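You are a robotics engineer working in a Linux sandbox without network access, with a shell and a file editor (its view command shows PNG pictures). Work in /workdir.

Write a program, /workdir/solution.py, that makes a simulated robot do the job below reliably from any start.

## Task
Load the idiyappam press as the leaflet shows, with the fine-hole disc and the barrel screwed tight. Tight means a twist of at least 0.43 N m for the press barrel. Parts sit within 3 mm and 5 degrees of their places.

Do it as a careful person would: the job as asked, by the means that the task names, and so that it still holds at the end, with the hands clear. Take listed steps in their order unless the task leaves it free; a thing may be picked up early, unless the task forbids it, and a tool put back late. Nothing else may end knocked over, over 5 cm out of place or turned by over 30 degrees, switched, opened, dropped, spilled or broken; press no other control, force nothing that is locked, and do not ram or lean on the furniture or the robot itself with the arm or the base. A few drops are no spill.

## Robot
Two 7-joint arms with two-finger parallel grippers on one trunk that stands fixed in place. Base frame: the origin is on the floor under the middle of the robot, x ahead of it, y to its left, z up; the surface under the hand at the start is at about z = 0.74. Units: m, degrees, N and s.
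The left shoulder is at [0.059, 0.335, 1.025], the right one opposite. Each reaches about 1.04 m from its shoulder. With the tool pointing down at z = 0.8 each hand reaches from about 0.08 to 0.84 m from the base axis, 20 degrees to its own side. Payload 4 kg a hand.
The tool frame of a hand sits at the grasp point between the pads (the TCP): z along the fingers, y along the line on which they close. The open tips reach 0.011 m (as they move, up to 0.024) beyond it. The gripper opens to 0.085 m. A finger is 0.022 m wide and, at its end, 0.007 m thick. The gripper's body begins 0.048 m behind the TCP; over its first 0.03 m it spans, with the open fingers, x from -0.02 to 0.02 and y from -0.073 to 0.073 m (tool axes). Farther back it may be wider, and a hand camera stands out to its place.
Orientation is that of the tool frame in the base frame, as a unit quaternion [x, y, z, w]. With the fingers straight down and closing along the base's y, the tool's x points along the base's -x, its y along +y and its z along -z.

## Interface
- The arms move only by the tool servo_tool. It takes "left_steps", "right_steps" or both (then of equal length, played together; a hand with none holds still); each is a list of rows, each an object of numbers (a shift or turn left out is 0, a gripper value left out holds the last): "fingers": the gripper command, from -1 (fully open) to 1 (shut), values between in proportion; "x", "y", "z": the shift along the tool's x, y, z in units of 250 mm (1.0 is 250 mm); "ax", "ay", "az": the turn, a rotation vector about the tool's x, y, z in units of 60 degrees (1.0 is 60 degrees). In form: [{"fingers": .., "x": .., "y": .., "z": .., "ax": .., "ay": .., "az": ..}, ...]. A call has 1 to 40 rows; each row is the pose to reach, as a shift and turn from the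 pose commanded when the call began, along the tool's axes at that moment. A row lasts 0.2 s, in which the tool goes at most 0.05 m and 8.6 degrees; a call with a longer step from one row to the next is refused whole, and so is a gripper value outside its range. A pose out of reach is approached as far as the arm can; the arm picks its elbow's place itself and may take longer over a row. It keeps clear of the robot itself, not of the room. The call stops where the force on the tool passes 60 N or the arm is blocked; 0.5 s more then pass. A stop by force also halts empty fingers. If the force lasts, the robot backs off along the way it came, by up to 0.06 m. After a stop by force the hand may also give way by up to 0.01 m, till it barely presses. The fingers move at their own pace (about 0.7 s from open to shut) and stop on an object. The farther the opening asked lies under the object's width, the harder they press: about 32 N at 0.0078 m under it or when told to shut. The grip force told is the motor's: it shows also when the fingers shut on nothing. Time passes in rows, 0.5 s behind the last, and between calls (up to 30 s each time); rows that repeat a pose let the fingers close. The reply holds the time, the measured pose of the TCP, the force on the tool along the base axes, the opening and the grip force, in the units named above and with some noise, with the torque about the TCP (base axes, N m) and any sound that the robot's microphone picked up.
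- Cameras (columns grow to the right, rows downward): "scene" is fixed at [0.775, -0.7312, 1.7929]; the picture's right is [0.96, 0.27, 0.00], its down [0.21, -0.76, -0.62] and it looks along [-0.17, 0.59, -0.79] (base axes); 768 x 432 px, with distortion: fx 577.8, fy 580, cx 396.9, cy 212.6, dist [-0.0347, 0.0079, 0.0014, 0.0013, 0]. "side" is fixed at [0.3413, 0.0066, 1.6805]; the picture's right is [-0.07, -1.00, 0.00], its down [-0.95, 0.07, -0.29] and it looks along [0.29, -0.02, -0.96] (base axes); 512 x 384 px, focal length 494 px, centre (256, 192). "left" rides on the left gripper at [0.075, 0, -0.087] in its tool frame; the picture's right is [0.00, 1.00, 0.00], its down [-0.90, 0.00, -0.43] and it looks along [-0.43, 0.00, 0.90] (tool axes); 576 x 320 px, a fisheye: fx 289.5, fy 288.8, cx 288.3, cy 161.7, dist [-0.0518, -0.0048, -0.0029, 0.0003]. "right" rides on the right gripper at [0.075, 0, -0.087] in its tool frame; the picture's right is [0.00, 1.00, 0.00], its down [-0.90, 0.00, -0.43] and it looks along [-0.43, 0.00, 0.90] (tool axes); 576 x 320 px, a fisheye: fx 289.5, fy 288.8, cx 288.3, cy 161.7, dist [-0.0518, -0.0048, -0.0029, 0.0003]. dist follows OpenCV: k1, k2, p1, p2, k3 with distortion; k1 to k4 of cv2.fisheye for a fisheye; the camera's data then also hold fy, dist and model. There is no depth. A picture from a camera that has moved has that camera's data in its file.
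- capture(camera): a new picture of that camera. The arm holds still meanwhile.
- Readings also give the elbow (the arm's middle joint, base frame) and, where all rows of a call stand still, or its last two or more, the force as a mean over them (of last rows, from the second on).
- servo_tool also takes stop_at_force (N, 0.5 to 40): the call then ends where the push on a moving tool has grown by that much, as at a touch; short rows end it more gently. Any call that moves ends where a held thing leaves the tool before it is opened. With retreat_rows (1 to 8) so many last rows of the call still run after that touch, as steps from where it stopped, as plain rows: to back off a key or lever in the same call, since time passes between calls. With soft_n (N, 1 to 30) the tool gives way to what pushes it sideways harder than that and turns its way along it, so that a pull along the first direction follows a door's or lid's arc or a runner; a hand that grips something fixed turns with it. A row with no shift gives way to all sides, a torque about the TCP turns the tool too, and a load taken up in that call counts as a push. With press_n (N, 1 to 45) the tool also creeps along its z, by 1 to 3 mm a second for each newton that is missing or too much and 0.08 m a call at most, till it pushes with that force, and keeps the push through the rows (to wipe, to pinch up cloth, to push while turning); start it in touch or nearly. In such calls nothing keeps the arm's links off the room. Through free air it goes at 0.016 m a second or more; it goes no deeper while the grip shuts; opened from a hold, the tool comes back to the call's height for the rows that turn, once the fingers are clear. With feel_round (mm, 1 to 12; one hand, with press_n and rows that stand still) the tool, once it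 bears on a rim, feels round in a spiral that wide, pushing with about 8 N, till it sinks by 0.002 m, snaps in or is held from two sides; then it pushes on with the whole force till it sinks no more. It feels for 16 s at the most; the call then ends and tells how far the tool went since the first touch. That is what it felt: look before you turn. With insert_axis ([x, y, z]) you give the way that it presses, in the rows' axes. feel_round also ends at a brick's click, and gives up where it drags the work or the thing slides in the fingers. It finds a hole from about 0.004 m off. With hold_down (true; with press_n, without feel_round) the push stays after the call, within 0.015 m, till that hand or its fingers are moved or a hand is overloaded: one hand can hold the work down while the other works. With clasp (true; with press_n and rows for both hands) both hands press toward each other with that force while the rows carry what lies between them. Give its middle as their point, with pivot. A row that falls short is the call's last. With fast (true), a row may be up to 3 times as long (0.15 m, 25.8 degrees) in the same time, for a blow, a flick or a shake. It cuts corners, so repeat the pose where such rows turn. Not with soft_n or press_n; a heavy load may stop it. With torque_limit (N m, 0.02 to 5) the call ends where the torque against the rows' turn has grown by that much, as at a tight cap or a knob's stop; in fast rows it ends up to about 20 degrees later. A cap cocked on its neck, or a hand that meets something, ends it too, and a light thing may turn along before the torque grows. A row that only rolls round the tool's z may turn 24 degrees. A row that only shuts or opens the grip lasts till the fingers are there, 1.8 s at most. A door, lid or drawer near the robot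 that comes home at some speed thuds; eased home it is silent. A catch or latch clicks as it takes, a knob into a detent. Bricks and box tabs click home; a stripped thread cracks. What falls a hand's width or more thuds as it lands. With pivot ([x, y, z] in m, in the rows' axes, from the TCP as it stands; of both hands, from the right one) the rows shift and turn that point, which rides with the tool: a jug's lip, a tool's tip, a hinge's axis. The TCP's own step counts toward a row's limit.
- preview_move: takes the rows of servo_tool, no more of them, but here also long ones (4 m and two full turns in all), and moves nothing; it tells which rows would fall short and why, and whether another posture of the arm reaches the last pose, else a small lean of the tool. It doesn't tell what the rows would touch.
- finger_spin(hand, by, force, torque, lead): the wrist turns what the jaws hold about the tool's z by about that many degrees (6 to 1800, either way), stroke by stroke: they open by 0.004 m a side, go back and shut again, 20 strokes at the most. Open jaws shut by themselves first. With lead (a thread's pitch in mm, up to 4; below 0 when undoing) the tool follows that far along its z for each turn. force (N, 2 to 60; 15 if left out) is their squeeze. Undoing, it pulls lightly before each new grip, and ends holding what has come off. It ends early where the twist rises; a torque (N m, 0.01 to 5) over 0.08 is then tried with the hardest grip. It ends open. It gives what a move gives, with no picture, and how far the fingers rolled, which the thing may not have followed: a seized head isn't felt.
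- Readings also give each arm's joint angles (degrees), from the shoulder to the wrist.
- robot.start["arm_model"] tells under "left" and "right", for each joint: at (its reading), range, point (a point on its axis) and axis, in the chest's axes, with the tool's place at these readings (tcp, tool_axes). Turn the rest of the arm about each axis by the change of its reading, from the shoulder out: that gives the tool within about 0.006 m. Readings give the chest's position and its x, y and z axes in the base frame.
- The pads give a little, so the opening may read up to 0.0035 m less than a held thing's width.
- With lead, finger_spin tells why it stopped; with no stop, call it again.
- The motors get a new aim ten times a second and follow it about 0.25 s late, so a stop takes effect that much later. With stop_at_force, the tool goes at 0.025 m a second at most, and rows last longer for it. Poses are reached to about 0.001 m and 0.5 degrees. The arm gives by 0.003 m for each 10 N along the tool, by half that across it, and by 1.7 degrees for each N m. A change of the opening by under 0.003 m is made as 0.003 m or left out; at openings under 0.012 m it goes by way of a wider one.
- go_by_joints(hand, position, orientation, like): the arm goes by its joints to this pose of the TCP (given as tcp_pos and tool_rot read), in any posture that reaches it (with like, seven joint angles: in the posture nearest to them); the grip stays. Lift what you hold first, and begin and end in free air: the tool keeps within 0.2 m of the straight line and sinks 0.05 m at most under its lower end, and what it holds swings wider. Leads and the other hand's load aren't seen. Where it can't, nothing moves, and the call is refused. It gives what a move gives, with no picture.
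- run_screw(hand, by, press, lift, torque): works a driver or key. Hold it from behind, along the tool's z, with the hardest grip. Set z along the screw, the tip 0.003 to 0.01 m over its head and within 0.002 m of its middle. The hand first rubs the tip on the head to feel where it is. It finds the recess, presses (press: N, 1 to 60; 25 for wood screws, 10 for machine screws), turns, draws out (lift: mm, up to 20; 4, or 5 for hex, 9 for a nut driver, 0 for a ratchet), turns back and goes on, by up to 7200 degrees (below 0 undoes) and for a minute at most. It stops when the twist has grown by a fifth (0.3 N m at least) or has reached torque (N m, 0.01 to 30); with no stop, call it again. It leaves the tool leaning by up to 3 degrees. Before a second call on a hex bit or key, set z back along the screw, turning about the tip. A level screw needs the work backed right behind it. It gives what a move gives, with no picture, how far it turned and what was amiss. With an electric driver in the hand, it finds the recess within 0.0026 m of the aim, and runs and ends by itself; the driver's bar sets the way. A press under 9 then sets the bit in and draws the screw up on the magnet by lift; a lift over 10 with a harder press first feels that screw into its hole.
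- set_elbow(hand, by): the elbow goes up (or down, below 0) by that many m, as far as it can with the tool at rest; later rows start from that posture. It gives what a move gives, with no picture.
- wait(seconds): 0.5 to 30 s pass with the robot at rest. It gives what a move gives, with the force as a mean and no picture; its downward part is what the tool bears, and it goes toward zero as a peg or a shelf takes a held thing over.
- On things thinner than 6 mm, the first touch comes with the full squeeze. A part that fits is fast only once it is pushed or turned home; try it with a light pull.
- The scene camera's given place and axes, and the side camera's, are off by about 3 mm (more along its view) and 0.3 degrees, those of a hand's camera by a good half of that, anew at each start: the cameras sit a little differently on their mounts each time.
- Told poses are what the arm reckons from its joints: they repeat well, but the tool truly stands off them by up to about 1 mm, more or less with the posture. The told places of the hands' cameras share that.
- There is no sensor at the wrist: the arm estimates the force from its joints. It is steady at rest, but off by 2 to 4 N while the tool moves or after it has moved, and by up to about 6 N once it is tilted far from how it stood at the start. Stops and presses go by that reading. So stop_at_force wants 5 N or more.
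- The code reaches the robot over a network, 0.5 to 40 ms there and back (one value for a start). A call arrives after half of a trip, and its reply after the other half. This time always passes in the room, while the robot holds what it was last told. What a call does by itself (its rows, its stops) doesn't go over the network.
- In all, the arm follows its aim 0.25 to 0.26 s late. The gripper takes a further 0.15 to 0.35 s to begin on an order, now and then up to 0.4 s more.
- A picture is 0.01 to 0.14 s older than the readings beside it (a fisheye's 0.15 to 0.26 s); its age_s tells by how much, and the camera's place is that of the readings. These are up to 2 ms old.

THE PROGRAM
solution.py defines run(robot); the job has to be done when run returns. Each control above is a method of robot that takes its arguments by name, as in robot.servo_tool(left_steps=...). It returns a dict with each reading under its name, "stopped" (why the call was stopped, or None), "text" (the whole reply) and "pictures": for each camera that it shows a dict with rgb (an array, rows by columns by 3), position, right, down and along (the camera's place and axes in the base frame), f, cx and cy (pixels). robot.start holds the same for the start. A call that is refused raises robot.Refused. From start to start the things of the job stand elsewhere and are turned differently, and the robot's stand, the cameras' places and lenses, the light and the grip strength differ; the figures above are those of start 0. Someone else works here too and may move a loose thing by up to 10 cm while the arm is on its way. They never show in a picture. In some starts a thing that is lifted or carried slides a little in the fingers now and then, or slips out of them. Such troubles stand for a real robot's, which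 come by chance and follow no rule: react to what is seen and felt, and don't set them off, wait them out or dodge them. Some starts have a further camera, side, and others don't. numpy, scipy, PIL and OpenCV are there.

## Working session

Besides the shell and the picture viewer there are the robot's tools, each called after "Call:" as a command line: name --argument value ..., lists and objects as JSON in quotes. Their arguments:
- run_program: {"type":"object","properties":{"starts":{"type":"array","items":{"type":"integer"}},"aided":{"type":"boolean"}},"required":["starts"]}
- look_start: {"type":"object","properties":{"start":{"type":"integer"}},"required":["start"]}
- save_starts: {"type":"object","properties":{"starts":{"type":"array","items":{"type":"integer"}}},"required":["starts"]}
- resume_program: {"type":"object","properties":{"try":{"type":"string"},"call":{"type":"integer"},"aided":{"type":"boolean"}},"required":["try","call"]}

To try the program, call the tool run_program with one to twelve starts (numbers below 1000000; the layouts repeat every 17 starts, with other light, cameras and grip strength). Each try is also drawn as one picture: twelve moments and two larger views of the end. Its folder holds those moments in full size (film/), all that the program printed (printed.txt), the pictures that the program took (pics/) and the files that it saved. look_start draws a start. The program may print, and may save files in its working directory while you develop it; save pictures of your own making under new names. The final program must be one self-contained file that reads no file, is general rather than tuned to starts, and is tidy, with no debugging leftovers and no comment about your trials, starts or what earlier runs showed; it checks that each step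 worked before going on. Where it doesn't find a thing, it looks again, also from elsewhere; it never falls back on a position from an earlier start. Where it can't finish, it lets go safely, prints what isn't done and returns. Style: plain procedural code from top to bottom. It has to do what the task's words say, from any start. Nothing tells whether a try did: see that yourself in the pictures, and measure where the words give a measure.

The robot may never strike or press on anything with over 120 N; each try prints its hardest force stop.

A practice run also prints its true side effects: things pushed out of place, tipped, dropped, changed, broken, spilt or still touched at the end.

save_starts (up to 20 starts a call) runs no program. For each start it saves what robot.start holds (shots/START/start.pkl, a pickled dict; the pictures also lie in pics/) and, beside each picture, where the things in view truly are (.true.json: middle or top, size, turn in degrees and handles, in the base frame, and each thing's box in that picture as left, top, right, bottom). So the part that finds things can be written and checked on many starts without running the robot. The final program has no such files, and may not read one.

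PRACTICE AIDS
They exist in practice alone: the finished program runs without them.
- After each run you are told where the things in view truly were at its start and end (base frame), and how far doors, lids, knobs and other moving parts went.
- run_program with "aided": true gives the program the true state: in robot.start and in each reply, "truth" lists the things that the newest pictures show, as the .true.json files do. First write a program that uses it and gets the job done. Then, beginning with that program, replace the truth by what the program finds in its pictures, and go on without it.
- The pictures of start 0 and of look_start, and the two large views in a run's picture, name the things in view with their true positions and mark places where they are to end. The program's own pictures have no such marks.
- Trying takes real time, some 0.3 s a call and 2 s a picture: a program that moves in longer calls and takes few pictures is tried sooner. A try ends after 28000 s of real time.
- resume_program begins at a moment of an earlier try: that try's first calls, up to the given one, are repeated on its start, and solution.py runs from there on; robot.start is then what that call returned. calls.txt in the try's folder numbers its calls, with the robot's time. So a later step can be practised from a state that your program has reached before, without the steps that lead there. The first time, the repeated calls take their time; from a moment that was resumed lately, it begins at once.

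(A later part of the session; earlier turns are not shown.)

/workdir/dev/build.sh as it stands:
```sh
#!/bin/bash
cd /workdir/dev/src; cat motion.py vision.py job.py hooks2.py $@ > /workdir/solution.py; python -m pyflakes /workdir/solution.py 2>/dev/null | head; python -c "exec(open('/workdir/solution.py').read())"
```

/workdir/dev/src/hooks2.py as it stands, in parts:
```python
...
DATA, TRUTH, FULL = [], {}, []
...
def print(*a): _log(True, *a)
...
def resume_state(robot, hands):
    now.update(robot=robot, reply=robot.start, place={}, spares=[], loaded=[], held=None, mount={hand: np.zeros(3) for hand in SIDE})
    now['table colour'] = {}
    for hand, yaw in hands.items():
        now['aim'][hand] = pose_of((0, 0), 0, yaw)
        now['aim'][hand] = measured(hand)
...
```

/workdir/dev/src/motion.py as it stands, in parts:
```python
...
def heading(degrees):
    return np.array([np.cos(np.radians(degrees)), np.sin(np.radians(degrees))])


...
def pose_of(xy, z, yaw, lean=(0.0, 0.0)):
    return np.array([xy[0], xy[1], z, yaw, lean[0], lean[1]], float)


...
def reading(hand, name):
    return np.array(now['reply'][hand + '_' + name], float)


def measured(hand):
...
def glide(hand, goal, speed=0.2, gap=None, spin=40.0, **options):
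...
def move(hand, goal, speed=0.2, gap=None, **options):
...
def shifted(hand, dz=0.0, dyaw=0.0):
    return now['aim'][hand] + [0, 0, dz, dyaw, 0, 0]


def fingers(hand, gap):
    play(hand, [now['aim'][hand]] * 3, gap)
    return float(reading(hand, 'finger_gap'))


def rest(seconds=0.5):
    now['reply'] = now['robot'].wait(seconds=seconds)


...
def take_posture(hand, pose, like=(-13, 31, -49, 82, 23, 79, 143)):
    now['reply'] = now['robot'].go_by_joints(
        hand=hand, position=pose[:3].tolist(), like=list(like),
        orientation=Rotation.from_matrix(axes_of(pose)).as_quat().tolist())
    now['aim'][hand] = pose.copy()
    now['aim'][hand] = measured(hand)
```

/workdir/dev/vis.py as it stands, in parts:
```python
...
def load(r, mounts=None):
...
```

```bash
cd /workdir; python - <<'E'
import pickle
for s in (4,6,16,8):
    D=pickle.load(open(f'runs/035_start{s}/data.pkl','rb'))
    print(s,[(d['truth']['barrel']['centre'][2],d['truth']['barrel']['tilt'],d['all_truth']['ring']['yaw']) for d in D if 'regrip' in d['tag'] and 'barrel' in d['truth']])
E
grep -E "run_down" runs/035_start4/full.txt | grep -v "SEEN\|PIC\|travel" | sed -E 's/E \[.*//; s/<screw_barrel//' | cut -c1-170 | sed -n 25,44p
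```

```text
4 [(0.8, 0, -86.0), (0.799, 0, -86.0), (0.798, 0, -87.0), (0.797, 0, -87.0), (0.796, 0, -87.0), (0.795, 0, -87.0), (0.794, 0, -88.0), (0.794, 0, 136.0), (0.794, 0, -44.0), (0.794, 0, 136.0)]
6 [(0.8, 0, -113.0), (0.799, 0, -113.0), (0.798, 0, -113.0), (0.797, 0, -113.0), (0.796, 0, -113.0), (0.795, 0, -113.0), (0.794, 0, -113.0), (0.794, 0, 109.0), (0.794, 0, -70.0), (0.794, 0, 109.0), (0.794, 0, -70.0)]
16 [(0.8, 0, -83.0), (0.799, 0, -83.0), (0.798, 0, -85.0), (0.797, 0, -85.0), (0.796, 0, -86.0), (0.795, 0, -86.0), (0.794, 0, -86.0), (0.794, 0, 139.0), (0.794, 0, -41.0), (0.794, 0, 139.0)]
8 [(0.8, 0, -91.0), (0.799, 0, -92.0), (0.798, 0, -92.0), (0.797, 0, -92.0), (0.796, 0, -93.0), (0.795, 0, -93.0), (0.794, 0, -93.0), (0.794, 0, -95.0), (0.794, 0, 131.0), (0.794, 0, -48.0), (0.794, 0, 132.0), (0.794, 0, 126.0), (0.794, 0, -47.0), (0.794, 0, 132.0), (0.794, 0, -48.0)]
   247.3 L run_down [0.4485 0.0006 0.8215] [90.  0.  0.] err [ 0.3 -0.4 -3.1] [-0.2  0.2 -0.2] gap 0.0492 42.0 F [-4.2, 2.2, 20.0] Mz 0.08 
   249.2 L fingers<let_go_of_barrel<run_down [0.4485 0.0006 0.8215] [90.  0.  0.] err [ 0.8 -0.6 -2.9] [-0.2  0.2 -0.1] gap 0.0656 0.0 F [0.4, 1.6, -0.3] Mz -0.07 
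   250.7 L let_go_of_barrel<run_down [ 0.4493 -0.      0.88  ] [89.8  0.   0. ] err [ -0.9   0.5 -10.8] [ 0.  -0.1  0.1] gap 0.0656 0.0 F [-0.2, 1.6, -2.4] Mz -0.16 
   251.6 L let_go_of_barrel<run_down [ 0.4493 -0.      0.88  ] [89.8  0.   0. ] err [ 0.  -0.2 -0.5] [ 0.  -0.2  0. ] gap 0.0656 0.1 F [1.4, 1.3, -1.7] Mz -0.29 
   257.6 L regrip_barrel<run_down [0.4489 0.0001 0.87  ] [271.7   0.    0. ] err [ 0.2 -0.2 -0.5] [ 0.  -0.   0.2] gap 0.0708 0.0 F [1.4, 0.5, -1.7] Mz -0.01 
   260.3 L regrip_barrel<run_down [0.4489 0.0001 0.8215] [271.7   0.    0. ] err [ 0.1  0.5 -0.7] [ 0.  -0.   0.2] gap 0.0708 0.0 F [1.4, 1.0, -1.6] Mz -0.13 
   262.5 L fingers<regrip_barrel<run_down [0.4489 0.0001 0.8215] [271.7   0.    0. ] err [-0.   0.5 -0.7] [ 0.  -0.   0.2] gap 0.0492 42.8 F [1.3, 1.2, -1.4] Mz -0.14 
   268.0 L run_down [0.4489 0.0001 0.8215] [90.  0.  0.] err [-0.   0.3 -3.4] [ 0.3  0.  -0.2] gap 0.0492 41.9 F [-4.6, 5.6, 18.9] Mz 0.03 
   269.9 L fingers<let_go_of_barrel<run_down [0.4489 0.0001 0.8215] [90.  0.  0.] err [-0.1  0.6 -3.4] [ 0.3  0.  -0.2] gap 0.0656 0.1 F [1.1, 2.2, -2.0] Mz 0.01 
   271.4 L let_go_of_barrel<run_down [0.4488 0.0007 0.88  ] [90.3  0.   0. ] err [  0.1  -0.3 -10.5] [ 0.   0.  -0.2] gap 0.0656 0.1 F [0.6, 0.2, -1.9] Mz -0.14 
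   272.4 L let_go_of_barrel<run_down [0.4488 0.0007 0.88  ] [90.3  0.   0. ] err [0.2 0.  0.1] [-0.2  0.2  0.3] gap 0.0656 0.1 F [-0.8, 2.8, -0.7] Mz -0.28 
   278.3 L regrip_barrel<run_down [0.4485 0.0014 0.87  ] [272.2   0.    0. ] err [ 0.1 -0.2 -0.7] [-0.4 -0.   0.3] gap 0.0708 0.0 F [0.7, 1.6, -0.7] Mz -0.07 
   281.0 L regrip_barrel<run_down [0.4485 0.0014 0.8215] [272.2   0.    0. ] err [ 0.3  0.  -0.3] [-0.4 -0.   0.3] gap 0.0708 0.0 F [0.6, 2.4, 0.7] Mz -0.06 
   283.2 L fingers<regrip_barrel<run_down [0.4485 0.0014 0.8215] [272.2   0.    0. ] err [ 0.5  0.1 -0.2] [-0.4 -0.   0.3] gap 0.0492 42.5 F [0.2, 2.4, 0.7] Mz -0.08 
   288.7 L run_down [0.4485 0.0014 0.8215] [90.  0.  0.] err [ 0.2 -1.8 -3.2] [-0.3  0.1 -0.1] gap 0.0492 42.6 F [-3.9, 1.4, 18.9] Mz -0.03 
   291.1 L fingers<let_go_of_barrel<run_down [0.4485 0.0014 0.8215] [90.  0.  0.] err [-0.  -1.6 -3.2] [-0.3  0.1 -0.1] gap 0.0656 0.1 F [0.9, 0.5, -1.6] Mz -0.12 
   292.6 L let_go_of_barrel<run_down [ 0.4485 -0.0002  0.88  ] [89.7  0.   0. ] err [  0.7   1.3 -10.6] [-0.1 -0.1  0.6] gap 0.0656 0.2 F [0.9, 1.5, -0.7] Mz -0.01 
   293.5 L let_go_of_barrel<run_down [ 0.4485 -0.0002  0.88  ] [89.7  0.   0. ] err [-0.6  0.6 -1.1] [-0.1  0.1 -0.1] gap 0.0656 0.0 F [0.7, 2.0, -2.2] Mz 0.0 
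   299.4 L regrip_barrel<run_down [0.4484 0.0026 0.87  ] [271.7   0.    0. ] err [-0.3  0.1 -0.4] [-0.   0.2  0. ] gap 0.0708 0.1 F [0.3, 0.6, -1.5] Mz 0.01 
   302.1 L regrip_barrel<run_down [0.4484 0.0026 0.8215] [271.7   0.    0. ] err [-0.1  0.4 -0.8] [-0.   0.2  0. ] gap 0.0708 0.1 F [1.3, 2.4, 0.7] Mz -0.12 
```

```bash
cd /workdir; grep -E "close_on|HELD|LOST|SEEN" runs/035_start16/full.txt | grep -A200 dough | sed -E 's/E \[.*\] \[.*\]//; s/<pick<load_dough//' | cut -c1-200 | sed -n '/fingers<set_dough/,$p' | head -50
```

```text
   425.8 R fingers<set_dough_gap<close_on<pick [ 0.562  -0.1398  0.8306] [-30.   0.   0.] err [-0.2 -0.4  0.8] [-0.   0.2  0.3] gap 0.0451 0.0 F [1.0, -0.7, 0.5] Mz 0.05    
   427.3 R fingers<set_dough_gap<close_on<pick [ 0.562  -0.1398  0.8306] [-30.   0.   0.] err [-0.1 -0.4 -0.3] [-0.   0.2  0.3] gap 0.0346 0.0 F [0.7, -0.7, 0.9] Mz 0.06    
   428.9 R fingers<set_dough_gap<close_on<pick [ 0.562  -0.1398  0.8306] [-30.   0.   0.] err [-0.1 -0.4 -0.3] [-0.   0.2  0.3] gap 0.0451 0.0 F [0.7, -0.6, 1.0] Mz 0.07    
   430.4 R fingers<set_dough_gap<close_on<pick [ 0.562  -0.1398  0.8306] [-30.   0.   0.] err [-0.1 -0.4 -0.3] [-0.   0.2  0.3] gap 0.0333 0.2 F [0.7, -0.7, 1.1] Mz 0.07    
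   431.9 R fingers<set_dough_gap<close_on<pick [ 0.562  -0.1398  0.8306] [-30.   0.   0.] err [-0.1 -0.4 -0.3] [-0.   0.2  0.3] gap 0.0451 0.0 F [0.7, -0.7, 0.9] Mz 0.07    
   433.5 R fingers<set_dough_gap<close_on<pick [ 0.562  -0.1398  0.8306] [-30.   0.   0.] err [-0.1 -0.4 -0.3] [-0.   0.2  0.3] gap 0.0346 0.1 F [0.6, -0.6, 1.0] Mz 0.07    
   435.0 R fingers<set_dough_gap<close_on<pick [ 0.562  -0.1398  0.8306] [-30.   0.   0.] err [-0.1 -0.4 -0.3] [-0.   0.2  0.3] gap 0.0451 0.1 F [0.7, -0.6, 0.9] Mz 0.07    
   436.6 R fingers<set_dough_gap<close_on<pick [ 0.562  -0.1398  0.8306] [-30.   0.   0.] err [-0.1 -0.4 -0.3] [-0.   0.2  0.3] gap 0.0333 0.1 F [0.6, -0.6, 0.9] Mz 0.07    
   438.1 R fingers<set_dough_gap<close_on<pick [ 0.562  -0.1398  0.8306] [-30.   0.   0.] err [-0.1 -0.4 -0.3] [-0.   0.2  0.3] gap 0.0451 0.2 F [0.7, -0.6, 0.9] Mz 0.07    
   439.7 R fingers<set_dough_gap<close_on<pick [ 0.562  -0.1398  0.8306] [-30.   0.   0.] err [-0.1 -0.4 -0.3] [-0.   0.2  0.3] gap 0.0346 0.0 F [0.7, -0.5, 1.0] Mz 0.07    
   441.2 R fingers<set_dough_gap<close_on<pick [ 0.562  -0.1398  0.8306] [-30.   0.   0.] err [-0.1 -0.4 -0.3] [-0.   0.2  0.3] gap 0.0451 0.1 F [0.6, -0.6, 0.9] Mz 0.07    
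   442.8 R fingers<set_dough_gap<close_on<pick [ 0.562  -0.1398  0.8306] [-30.   0.   0.] err [-0.1 -0.4 -0.3] [-0.   0.2  0.3] gap 0.0346 0.1 F [0.7, -0.6, 0.9] Mz 0.07    
   444.3 R fingers<set_dough_gap<close_on<pick [ 0.562  -0.1398  0.8306] [-30.   0.   0.] err [-0.1 -0.4 -0.3] [-0.   0.2  0.3] gap 0.0451 0.0 F [0.6, -0.6, 1.0] Mz 0.07    
   445.9 R fingers<set_dough_gap<close_on<pick [ 0.562  -0.1398  0.8306] [-30.   0.   0.] err [-0.1 -0.4 -0.3] [-0.   0.2  0.3] gap 0.0333 0.1 F [0.6, -0.6, 1.0] Mz 0.07    
   447.4 R fingers<set_dough_gap<close_on<pick [ 0.562  -0.1398  0.8306] [-30.   0.   0.] err [-0.1 -0.4 -0.3] [-0.   0.2  0.3] gap 0.0451 0.0 F [0.6, -0.6, 0.9] Mz 0.07    
   449.0 R fingers<set_dough_gap<close_on<pick [ 0.562  -0.1398  0.8306] [-30.   0.   0.] err [-0.1 -0.4 -0.3] [-0.   0.2  0.3] gap 0.0346 0.0 F [0.6, -0.6, 0.9] Mz 0.07    
   450.5 R fingers<set_dough_gap<close_on<pick [ 0.562  -0.1398  0.8306] [-30.   0.   0.] err [-0.1 -0.4 -0.3] [-0.   0.2  0.3] gap 0.0451 0.1 F [0.6, -0.6, 0.9] Mz 0.06    
   452.1 R fingers<set_dough_gap<close_on<pick [ 0.562  -0.1398  0.8306] [-30.   0.   0.] err [-0.1 -0.4 -0.3] [-0.   0.2  0.3] gap 0.0333 0.1 F [0.6, -0.6, 1.0] Mz 0.07    
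   453.6 R fingers<set_dough_gap<close_on<pick [ 0.562  -0.1398  0.8306] [-30.   0.   0.] err [-0.1 -0.4 -0.3] [-0.   0.2  0.3] gap 0.0451 0.1 F [0.6, -0.6, 1.0] Mz 0.07    
   455.3 R fingers<set_dough_gap<close_on<pick [ 0.562  -0.1398  0.8306] [-30.   0.   0.] err [-0.1 -0.4 -0.3] [-0.   0.2  0.3] gap 0.0346 0.1 F [0.7, -0.6, 0.9] Mz 0.07    
SEEN 59 dough 0.015 [ 0.5625 -0.14    0.7749] err [-1.5 -0.   4.9] foot err [-1.5 -0. ] yaw err -0.0 tilt 0.0/0 m 1.00 find
SEEN 60 dough 0.008 [ 0.5628 -0.1401  0.7709] err [-1.2 -0.1  0.9] foot err [-1.2 -0.1] yaw err -0.0 tilt 0.0/0 m 0.98 pick<load_dough
   464.7 R fingers<set_dough_gap<close_on<pick [ 0.5628 -0.1401  0.8309] [-30.   0.   0.] err [-0.3 -0.   0.4] [-0.   0.2  0.3] gap 0.0451 0.1 F [0.3, 0.7, 1.3] Mz 0.02    
   466.3 R fingers<set_dough_gap<close_on<pick [ 0.5628 -0.1401  0.8309] [-30.   0.   0.] err [-0.3 -0.   0.3] [-0.   0.2  0.3] gap 0.0346 0.0 F [0.3, 0.8, 1.3] Mz 0.01    
   467.8 R fingers<set_dough_gap<close_on<pick [ 0.5628 -0.1401  0.8309] [-30.   0.   0.] err [-0.3 -0.   0.3] [-0.   0.2  0.3] gap 0.0451 0.0 F [0.3, 0.8, 1.2] Mz 0.02    
   469.4 R fingers<set_dough_gap<close_on<pick [ 0.5628 -0.1401  0.8309] [-30.   0.   0.] err [-0.3 -0.   0.3] [-0.   0.2  0.3] gap 0.0333 0.2 F [0.3, 0.8, 1.3] Mz 0.02    
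   470.9 R fingers<set_dough_gap<close_on<pick [ 0.5628 -0.1401  0.8309] [-30.   0.   0.] err [-0.3 -0.   0.3] [-0.   0.2  0.3] gap 0.0451 0.1 F [0.3, 0.8, 1.3] Mz 0.02    
   472.5 R fingers<set_dough_gap<close_on<pick [ 0.5628 -0.1401  0.8309] [-30.   0.   0.] err [-0.3 -0.   0.3] [-0.   0.2  0.3] gap 0.0346 0.0 F [0.3, 0.7, 1.3] Mz 0.02    
   473.8 R fingers<set_dough_gap<close_on<pick [ 0.5628 -0.1401  0.8309] [-30.   0.   0.] err [-0.3 -0.   0.3] [-0.   0.2  0.3] gap 0.0451 0.1 F [0.4, 0.8, 1.3] Mz 0.02    
   475.4 R fingers<set_dough_gap<close_on<pick [ 0.5628 -0.1401  0.8309] [-30.   0.   0.] err [-0.3 -0.   0.4] [-0.   0.2  0.3] gap 0.0333 0.0 F [0.3, 0.8, 1.3] Mz 0.02    
   476.7 R fingers<set_dough_gap<close_on<pick [ 0.5628 -0.1401  0.8309] [-30.   0.   0.] err [-0.3 -0.   0.3] [-0.   0.2  0.3] gap 0.0451 0.1 F [0.3, 0.8, 1.3] Mz 0.02    
   478.2 R fingers<set_dough_gap<close_on<pick [ 0.5628 -0.1401  0.8309] [-30.   0.   0.] err [-0.3 -0.   0.4] [-0.   0.2  0.3] gap 0.0346 0.2 F [0.3, 0.8, 1.2] Mz 0.03    
   479.8 R fingers<set_dough_gap<close_on<pick [ 0.5628 -0.1401  0.8309] [-30.   0.   0.] err [-0.3 -0.   0.4] [-0.   0.2  0.3] gap 0.0451 0.0 F [0.3, 0.8, 1.3] Mz 0.02    
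   481.4 R fingers<set_dough_gap<close_on<pick [ 0.5628 -0.1401  0.8309] [-30.   0.   0.] err [-0.3 -0.   0.3] [-0.   0.2  0.3] gap 0.0346 0.2 F [0.3, 0.8, 1.2] Mz 0.04    
   482.7 R fingers<set_dough_gap<close_on<pick [ 0.5628 -0.1401  0.8309] [-30.   0.   0.] err [-0.3 -0.   0.4] [-0.   0.2  0.3] gap 0.0451 0.0 F [0.3, 0.8, 1.2] Mz 0.03    
   484.4 R fingers<set_dough_gap<close_on<pick [ 0.5628 -0.1401  0.8309] [-30.   0.   0.] err [-0.3 -0.   0.3] [-0.   0.2  0.3] gap 0.0333 0.1 F [0.2, 0.8, 1.2] Mz 0.03    
   486.0 R fingers<set_dough_gap<close_on<pick [ 0.5628 -0.1401  0.8309] [-30.   0.   0.] err [-0.3 -0.   0.3] [-0.   0.1  0.3] gap 0.0451 0.1 F [0.3, 0.8, 1.3] Mz 0.03    
   487.5 R fingers<set_dough_gap<close_on<pick [ 0.5628 -0.1401  0.8309] [-30.   0.   0.] err [-0.3 -0.   0.3] [-0.   0.2  0.3] gap 0.0346 0.1 F [0.3, 0.8, 1.2] Mz 0.04    
   489.1 R fingers<set_dough_gap<close_on<pick [ 0.5628 -0.1401  0.8309] [-30.   0.   0.] err [-0.3 -0.   0.4] [-0.   0.2  0.3] gap 0.0451 0.0 F [0.3, 0.7, 1.2] Mz 0.04    
   490.6 R fingers<set_dough_gap<close_on<pick [ 0.5628 -0.1401  0.8309] [-30.   0.   0.] err [-0.3 -0.   0.4] [-0.   0.2  0.3] gap 0.0333 0.1 F [0.3, 0.7, 1.2] Mz 0.04    
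   492.4 R fingers<set_dough_gap<close_on<pick [ 0.5628 -0.1401  0.8309] [-30.   0.   0.] err [-0.3 -0.   0.4] [-0.   0.2  0.3] gap 0.0451 0.1 F [0.2, 0.7, 1.2] Mz 0.04    
   493.9 R fingers<set_dough_gap<close_on<pick [ 0.5628 -0.1401  0.8309] [-30.   0.   0.] err [-0.3 -0.   0.3] [-0.   0.2  0.3] gap 0.0346 0.0 F [0.2, 0.7, 1.2] Mz 0.04    
SEEN 61 dough 0.015 [ 0.5622 -0.1397  0.7755] err [-1.8  0.3  5.5] foot err [-1.8  0.3] yaw err -0.0 tilt 0.0/0 m 1.00 find
SEEN 62 dough 0.008 [ 0.5624 -0.1399  0.7711] err [-1.6  0.1  1.1] foot err [-1.6  0.1] yaw err -0.0 tilt 0.0/0 m 0.97 pick<load_dough
   503.4 R fingers<set_dough_gap<close_on<pick [ 0.5624 -0.1399  0.8315] [-30.   0.   0.] err [-0.4  0.   0.4] [-0.   0.2  0.3] gap 0.0451 0.0 F [-0.3, 0.2, 0.6] Mz 0.06    
   505.0 R fingers<set_dough_gap<close_on<pick [ 0.5624 -0.1399  0.8315] [-30.   0.   0.] err [-0.4  0.   0.4] [-0.   0.2  0.3] gap 0.0346 0.0 F [-0.3, 0.2, 0.6] Mz 0.06    
   506.5 R fingers<set_dough_gap<close_on<pick [ 0.5624 -0.1399  0.8315] [-30.   0.   0.] err [-0.4  0.   0.4] [-0.   0.2  0.3] gap 0.0451 0.0 F [-0.3, 0.2, 0.7] Mz 0.06    
   508.1 R fingers<set_dough_gap<close_on<pick [ 0.5624 -0.1399  0.8315] [-30.   0.   0.] err [-0.4  0.   0.4] [-0.   0.2  0.3] gap 0.0333 0.1 F [-0.3, 0.2, 0.6] Mz 0.07    
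   509.6 R fingers<set_dough_gap<close_on<pick [ 0.5624 -0.1399  0.8315] [-30.   0.   0.] err [-0.4  0.   0.4] [-0.   0.2  0.3] gap 0.0451 0.1 F [-0.4, 0.3, 0.7] Mz 0.06    
   511.1 R fingers<set_dough_gap<close_on<pick [ 0.5624 -0.1399  0.8315] [-30.   0.   0.] err [-0.4  0.   0.4] [-0.   0.2  0.3] gap 0.0346 0.1 F [-0.3, 0.2, 0.6] Mz 0.07    
```

```bash
cd /workdir; grep -E "close_on|HELD|LOST|SEEN|lower|put_down" runs/035_start14/full.txt | grep  dough | sed -E 's/E \[.*\] \[.*\]//; s/<pick<load_dough//' | cut -c1-200 | head -42; echo; grep -E "close_on|HELD|LOST|SEEN|lower|put_down" runs/035_start1/full.txt | grep  dough | sed -E 's/E \[.*\] \[.*\]//; s/<pick<load_dough//' | cut -c1-200 | head -24
```

```text
SEEN 3 dough 0.45 [ 0.6511 -0.0974  0.7667] err [ 1.1 -1.4 -3.3] foot err [ 1.1 -1.4] yaw err 0.0 tilt 0.0/0 m 0.90 survey
SEEN 66 dough 0.015 [ 0.6488 -0.0953  0.7756] err [-1.2  0.7  5.6] foot err [-1.2  0.7] yaw err 0.0 tilt 0.0/0 m 1.00 find
SEEN 67 dough 0.008 [ 0.6488 -0.0955  0.7716] err [-1.2  0.5  1.6] foot err [-1.2  0.5] yaw err 0.0 tilt 0.0/0 m 0.98 pick<load_dough
   426.6 R fingers<set_dough_gap<close_on<pick [ 0.6488 -0.0955  0.8316] [-30.   0.   0.] err [-0.2 -0.2  0.2] [ 0.2  0.2 -0.2] gap 0.0451 0.0 F [1.4, 1.3, -0.5] Mz 0.0    
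   428.1 R fingers<set_dough_gap<close_on<pick [ 0.6488 -0.0955  0.8316] [-30.   0.   0.] err [-0.2 -0.2  0.2] [ 0.2  0.2 -0.2] gap 0.0339 0.1 F [1.4, 1.3, -0.6] Mz 0.0    
   429.3 R fingers<set_dough_gap<close_on<pick [ 0.6488 -0.0955  0.8316] [-30.   0.   0.] err [-0.2 -0.2  0.2] [ 0.2  0.2 -0.2] gap 0.0339 0.0 F [1.4, 1.3, -0.6] Mz 0.0    
   432.8 R close_on [ 0.6488 -0.0955  0.7986] [-30.   0.   0.] err [0.5 0.1 2.2] [0.1 0.4 0. ] gap 0.0347 2.5 F [2.3, 0.8, 3.9] Mz 0.11  {'stop_at_force': 13}  
HELD 68 dough True [ 0.6502 -0.0959  0.7672] err [ 0.2  0.1 -2.8] foot err [0.4 0.2] yaw err 0.0 tilt 0.5/0 m 0.91 off [-0.9 -0.1 33.6]
HELD 69 dough True [ 0.6506 -0.096   0.792 ] err [-0.4 -0.  -1. ] foot err [-0.4  0.1] yaw err 0.0 tilt 0.2/0 m 0.91 off [-1.2  0.  31.6]
HELD 70 dough True [ 0.624  -0.0879  0.7898] err [ 0.   0.1 -2.2] foot err [-0.1  0.3] yaw err 0.0 tilt 0.4/0 m 0.94 off [-1.3 -0.3 32.6]
HELD 71 dough False [ 0.5959 -0.0748  0.7815] err [-5.1  2.2  5.5] foot err [-5.3  2.1] yaw err 0.0 tilt 0.6/14 m 0.88 off [ 2.4  1.5 42.4]
 436.9 call 304 put_down right dough from load_dough
   437.9 R put_down<load_dough [ 0.5965 -0.0777  0.8259] [-30.    0.7   0.3] err [ 0.  -0.5 -0.3] [ 0.2 -0.2  0. ] gap 0.0339 0.1 F [0.9, -1.1, -0.5] Mz 0.01    
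   439.6 R lower<lower<put_down<load_dough [ 0.5965 -0.0777  0.8064] [-30.    0.7   0.3] err [ 0.  -0.5  0.2] [ 0.1 -0.2  0. ] gap 0.0339 0.0 F [1.7, -0.8, -0.6] Mz 0.13  {'stop_at_force': 5}  
   441.2 R fingers<release<put_down<load_dough [ 0.5965 -0.0777  0.8064] [-30.    0.7   0.3] err [ 0.  -0.5  0.2] [ 0.1 -0.2  0. ] gap 0.0501 0.1 F [1.7, -0.8, -0.6] Mz 0.14    
   442.7 R release<put_down<load_dough [ 0.5965 -0.0777  0.8514] [-30.    0.7   0.3] err [ 0.2 -0.4  0.6] [ 0.2 -0.   0.2] gap 0.0501 0.1 F [1.8, -1.0, -0.6] Mz -0.03    
UNSEEN 72 dough 0.015 [ 0.5957 -0.0749  0.7642] err [-45.3  -2.9   1.2] foot err [-45.3  -2.9] yaw err 0.0 tilt 0.0/86 m -0.09 find
UNSEEN 74 dough 0.14 [ 0.5957 -0.0749  0.7642] err [-45.3  -2.9   1.2] foot err [-45.3  -2.9] yaw err 0.0 tilt 0.0/86 m -0.09 hunt<find
UNSEEN 75 dough 0.2 [ 0.5957 -0.0749  0.7642] err [-45.3  -2.9   1.2] foot err [-45.3  -2.9] yaw err 0.0 tilt 0.0/86 m -0.12 hunt<find
SEEN 76 dough 0.3 [ 0.6307 -0.0739  0.7695] err [-10.3  -1.9   6.5] foot err [-10.3  -1.9] yaw err 0.0 tilt 0.0/86 m 0.70 hunt<find
SEEN 77 dough 0.015 [ 0.6304 -0.071   0.7668] err [-10.6   1.    3.8] foot err [-10.6   1. ] yaw err 0.0 tilt 0.0/86 m 0.74 find
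UNSEEN 78 dough 0.008 [ 0.6304 -0.071   0.7668] err [-10.6   1.    3.8] foot err [-10.6   1. ] yaw err 0.0 tilt 0.0/86 m 0.58 pick<load_dough
SEEN 79 dough 0.015 [ 0.6308 -0.0707  0.7647] err [-10.2   1.3   1.7] foot err [-10.2   1.3] yaw err 0.0 tilt 0.0/86 m 0.71 find
UNSEEN 80 dough 0.008 [ 0.6308 -0.0707  0.7647] err [-10.2   1.3   1.7] foot err [-10.2   1.3] yaw err 0.0 tilt 0.0/86 m 0.51 pick<load_dough
SEEN 81 dough 0.015 [ 0.631  -0.0713  0.7634] err [-10.    0.7   0.4] foot err [-10.    0.7] yaw err 0.0 tilt 0.0/86 m 0.71 find
UNSEEN 82 dough 0.008 [ 0.631  -0.0713  0.7634] err [-10.    0.7   0.4] foot err [-10.    0.7] yaw err 0.0 tilt 0.0/86 m 0.54 pick<load_dough
SEEN 83 dough 0.015 [ 0.6311 -0.0714  0.7633] err [-9.9  0.6  0.3] foot err [-9.9  0.6] yaw err 0.0 tilt 0.0/86 m 0.72 find
UNSEEN 84 dough 0.008 [ 0.6311 -0.0714  0.7633] err [-9.9  0.6  0.3] foot err [-9.9  0.6] yaw err 0.0 tilt 0.0/86 m 0.53 pick<load_dough
SEEN 85 dough 0.015 [ 0.6308 -0.071   0.7635] err [-10.2   1.    0.5] foot err [-10.2   1. ] yaw err 0.0 tilt 0.0/86 m 0.71 find
UNSEEN 86 dough 0.008 [ 0.6308 -0.071   0.7635] err [-10.2   1.    0.5] foot err [-10.2   1. ] yaw err 0.0 tilt 0.0/86 m 0.53 pick<load_dough

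SEEN 3 dough 0.45 [ 0.5597 -0.1897  0.768 ] err [-1.3 -0.7 -2. ] foot err [-1.3 -0.7] yaw err -0.0 tilt 0.0/0 m 0.79 survey
SEEN 59 dough 0.015 [ 0.5586 -0.1881  0.7767] err [-2.4  0.9  6.7] foot err [-2.4  0.9] yaw err -0.0 tilt 0.0/0 m 1.00 find
SEEN 60 dough 0.008 [ 0.5589 -0.1881  0.7723] err [-2.1  0.9  2.3] foot err [-2.1  0.9] yaw err -0.0 tilt 0.0/0 m 0.96 pick<load_dough
   397.3 R fingers<set_dough_gap<close_on<pick [ 0.5589 -0.1881  0.8327] [-30.   0.   0.] err [ 0.6 -0.4 -0.3] [-0.  -0.1 -0.1] gap 0.0447 0.0 F [0.2, -1.0, 1.6] Mz 0.3    
   398.8 R fingers<set_dough_gap<close_on<pick [ 0.5589 -0.1881  0.8327] [-30.   0.   0.] err [ 0.6 -0.4 -0.3] [-0.  -0.1 -0.1] gap 0.0341 0.1 F [0.2, -1.1, 1.5] Mz 0.31    
   400.0 R fingers<set_dough_gap<close_on<pick [ 0.5589 -0.1881  0.8327] [-30.   0.   0.] err [ 0.6 -0.4 -0.3] [-0.  -0.1 -0.1] gap 0.0341 0.0 F [0.3, -1.2, 1.6] Mz 0.31    
   403.5 R close_on [ 0.5589 -0.1881  0.7993] [-30.   0.   0.] err [1.9 0.4 5.3] [-0.   0.3  0.1] gap 0.0348 2.3 F [-0.9, -0.6, 10.8] Mz 0.22  {'stop_at_force': 13}  
HELD 61 dough False [ 0.5617 -0.1883  0.7601] err [ 0.7 -0.3 -4.9] foot err [ 2.8 -1.3] yaw err -0.0 tilt 5.2/0 m 0.93 off [-0.9 -0.2 44.5]
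SEEN 62 dough 0.015 [ 0.5605 -0.1874  0.7783] err [-0.5  0.6  8.3] foot err [ 1.6 -0.5] yaw err -0.0 tilt 5.2/0 m 1.00 find
SEEN 63 dough 0.008 [ 0.5598 -0.1872  0.7733] err [-1.2  0.8  3.3] foot err [ 0.9 -0.2] yaw err -0.0 tilt 5.2/0 m 0.90 pick<load_dough
   414.0 R fingers<set_dough_gap<close_on<pick [ 0.5598 -0.1872  0.8343] [-30.   0.   0.] err [ 0.2 -0.6  0.2] [-0.1  0.   0. ] gap 0.0455 0.1 F [0.4, 0.8, 1.6] Mz 0.13    
   415.5 R fingers<set_dough_gap<close_on<pick [ 0.5598 -0.1872  0.8343] [-30.   0.   0.] err [ 0.1 -0.6  0.1] [-0.1  0.   0. ] gap 0.0343 0.0 F [0.4, 0.8, 1.5] Mz 0.14    
   416.7 R fingers<set_dough_gap<close_on<pick [ 0.5598 -0.1872  0.8343] [-30.   0.   0.] err [ 0.1 -0.6  0.1] [-0.1  0.   0. ] gap 0.0343 0.1 F [0.5, 1.0, 1.6] Mz 0.14    
   420.4 R close_on [ 0.5598 -0.1872  0.8003] [-30.   0.   0.] err [ 0.6 -0.4  1. ] [-0.  0.  0.] gap 0.0351 2.9 F [-0.8, -0.2, 6.1] Mz -0.03  {'stop_at_force': 13}  
HELD 64 dough True [ 0.5594 -0.1871  0.7693] err [-1.6  0.9  0.3] foot err [ 0.1 -0.1] yaw err -0.0 tilt 4.2/0 m 0.88 off [ 1.1 -0.1 32. ]
HELD 65 dough True [ 0.5624 -0.1887  0.7915] err [-1.6  0.3  1.5] foot err [-1.3  0.2] yaw err -0.0 tilt 0.7/3 m 0.91 off [ 0.7  0.  30. ]
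HELD 66 dough True [ 0.5618 -0.1682  0.7899] err [-2.2  0.8  1.9] foot err [-2.1  0.7] yaw err -0.0 tilt 0.5/4 m 0.88 off [ 0.9  0.1 29.9]
HELD 67 dough True [ 0.561  -0.1463  0.7907] err [-2.   1.7  2.7] foot err [-1.7  1.6] yaw err -0.0 tilt 0.7/4 m 0.89 off [ 1.6  0.7 28.9]
HELD 68 dough True [ 0.5604 -0.1277  0.7881] err [-1.6  0.3  1.1] foot err [-1.8  0.3] yaw err -0.0 tilt 0.5/5 m 0.81 off [ 0.5 -0.3 30.4]
HELD 69 dough True [ 0.5595 -0.1044  0.7906] err [-2.5  0.6  1.6] foot err [-2.3  0.4] yaw err -0.0 tilt 0.5/4 m 0.81 off [ 1.1  0.  29.8]
HELD 70 dough True [ 0.5582 -0.0846  0.7902] err [-2.8  0.4  2.2] foot err [-2.4  0.2] yaw err -0.0 tilt 1.2/4 m 0.71 off [ 1.4 -0.3 29.6]
HELD 71 dough True [ 0.5578 -0.0636  0.7891] err [-2.2  0.4  1.1] foot err [-2.5  0.5] yaw err -0.0 tilt 0.7/5 m 0.64 off [ 0.7 -0.3 29.9]
HELD 72 dough True [ 0.5577 -0.0637  0.8744] err [-2.3  0.3  1.4] foot err [-2.  0.] yaw err -0.0 tilt 0.8/4 m 0.75 off [ 0.5 -0.3 30.1]
HELD 73 dough True [ 0.5145 -0.0386  0.875 ] err [-1.5  0.4  1. ] foot err [-1.6  0.5] yaw err -0.0 tilt 0.2/5 m 0.71 off [ 0.3 -0.  30.4]
```

```bash
cd /workdir/dev/src; cat > exp.py <<'E'
def experiment(robot):
    resume_state(robot, dict(left=0, right=0))
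    hand = 'right'
    take_posture('right', pose_of((0.55, -0.17), 1.0, 0))
    def T():
        robot.capture(camera=hand); return np.array(TRUTH['dough']['centre'])
    key = {(561, -189): 0, (559, -142): 1, (603, -259): 2, (603, -190): 3, (667, -180): 4, (564, -140): 5, (621, -192): 6, (564, -188): 7}
    p = T(); k = min(key, key=lambda q: np.linalg.norm(np.array(q) / 1000 - p[:2])); k = key[k]
    for _ in range(3): move(hand, pose_of(T(), 0.835, -30))
    def F(): return reading(hand, 'contact_force')[2]
    if k < 4:
        level = (9, 13, 18, 25)[k]
        fingers(hand, 0.012)
        move(hand, pose_of(T(), 0.823, -30)); f0 = F(); out = []
        for _ in range(30):
            glide(hand, shifted(hand, -0.001), 0.01); out.append('%.1f' % (F() - f0))
            if F() - f0 > level: break
        rest(1); print('level', level, ' '.join(out), F() - f0, measured(hand)[2], T())
        move(hand, pose_of(T(), 0.85, -30))
        return
    wanted = (0.0343, 0.0337, 0.0331, 0.0324)[k - 4]
    for rep, z in enumerate((0.797, 0.787, 0.787, 0.781, 0.787)):
        xy = T()[:2] + (0.001 * heading(60) if rep == 4 else 0)
        move(hand, pose_of(xy, 0.826, -30), 0.1)
        order = wanted
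        for j in range(8):
            fingers(hand, 0.044 + 0.0007 * j); gap = fingers(hand, order)
            if abs(gap - wanted) < 0.0004: break
            order += np.clip(0.5 * (wanted - gap), -0.0005, 0.0005)
        fingers(hand, gap + 0.001)
        f0 = F(); s = 'z%.3f j%d %.1f F' % (z, j, 1000 * reading(hand, 'finger_gap'))
        for h in np.linspace(0.826, z, 9)[2:]:
            glide(hand, pose_of(xy, h, -30), 0.008); s += ' %.0f' % (F() - f0)
        def st(): 
            c = T(); return ' | %.1f:%.1f d%.1f t%s' % (1000 * reading(hand, 'finger_gap'), reading(hand, 'grip_force'), (measured(hand)[2] - c[2]) * 1000, TRUTH['dough']['tilt'])
        s += st()
        glide(hand, pose_of(xy, z + 0.012, -30), 0.03); s += st()
        for _ in range(2): glide(hand, pose_of(xy + [-0.02, 0], z + 0.012, -30), 0.15); glide(hand, pose_of(xy, z + 0.012, -30), 0.15)
        rest(5); s += st()
        d = measured(hand)[2] - T()[2]
        glide(hand, pose_of(xy, 0.7705 + min(d, 0.045), -30), 0.03)
        fingers(hand, 0.046); move(hand, pose_of(xy, 0.826, -30), 0.1)
        print(s)
E
cd ..; ./build.sh exp.py; python - <<'E'
import json,glob
for s in (1,2,3,4,6,16,0,7):
    t=json.load(open(glob.glob(f'/workdir/shots/{s}/pics/*right.true.json')[0]))
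    print(s,[x['centre'] for x in (t if isinstance(t,list) else t['things']) if 'dough' in x['name']])
E
```

```text
1 [[0.561, -0.189, 0.77]]
2 [[0.559, -0.142, 0.77]]
3 [[0.603, -0.259, 0.77]]
4 [[0.603, -0.19, 0.77]]
6 [[0.667, -0.18, 0.77]]
16 [[0.564, -0.14, 0.77]]
0 [[0.621, -0.192, 0.77]]
7 [[0.564, -0.188, 0.77]]
```

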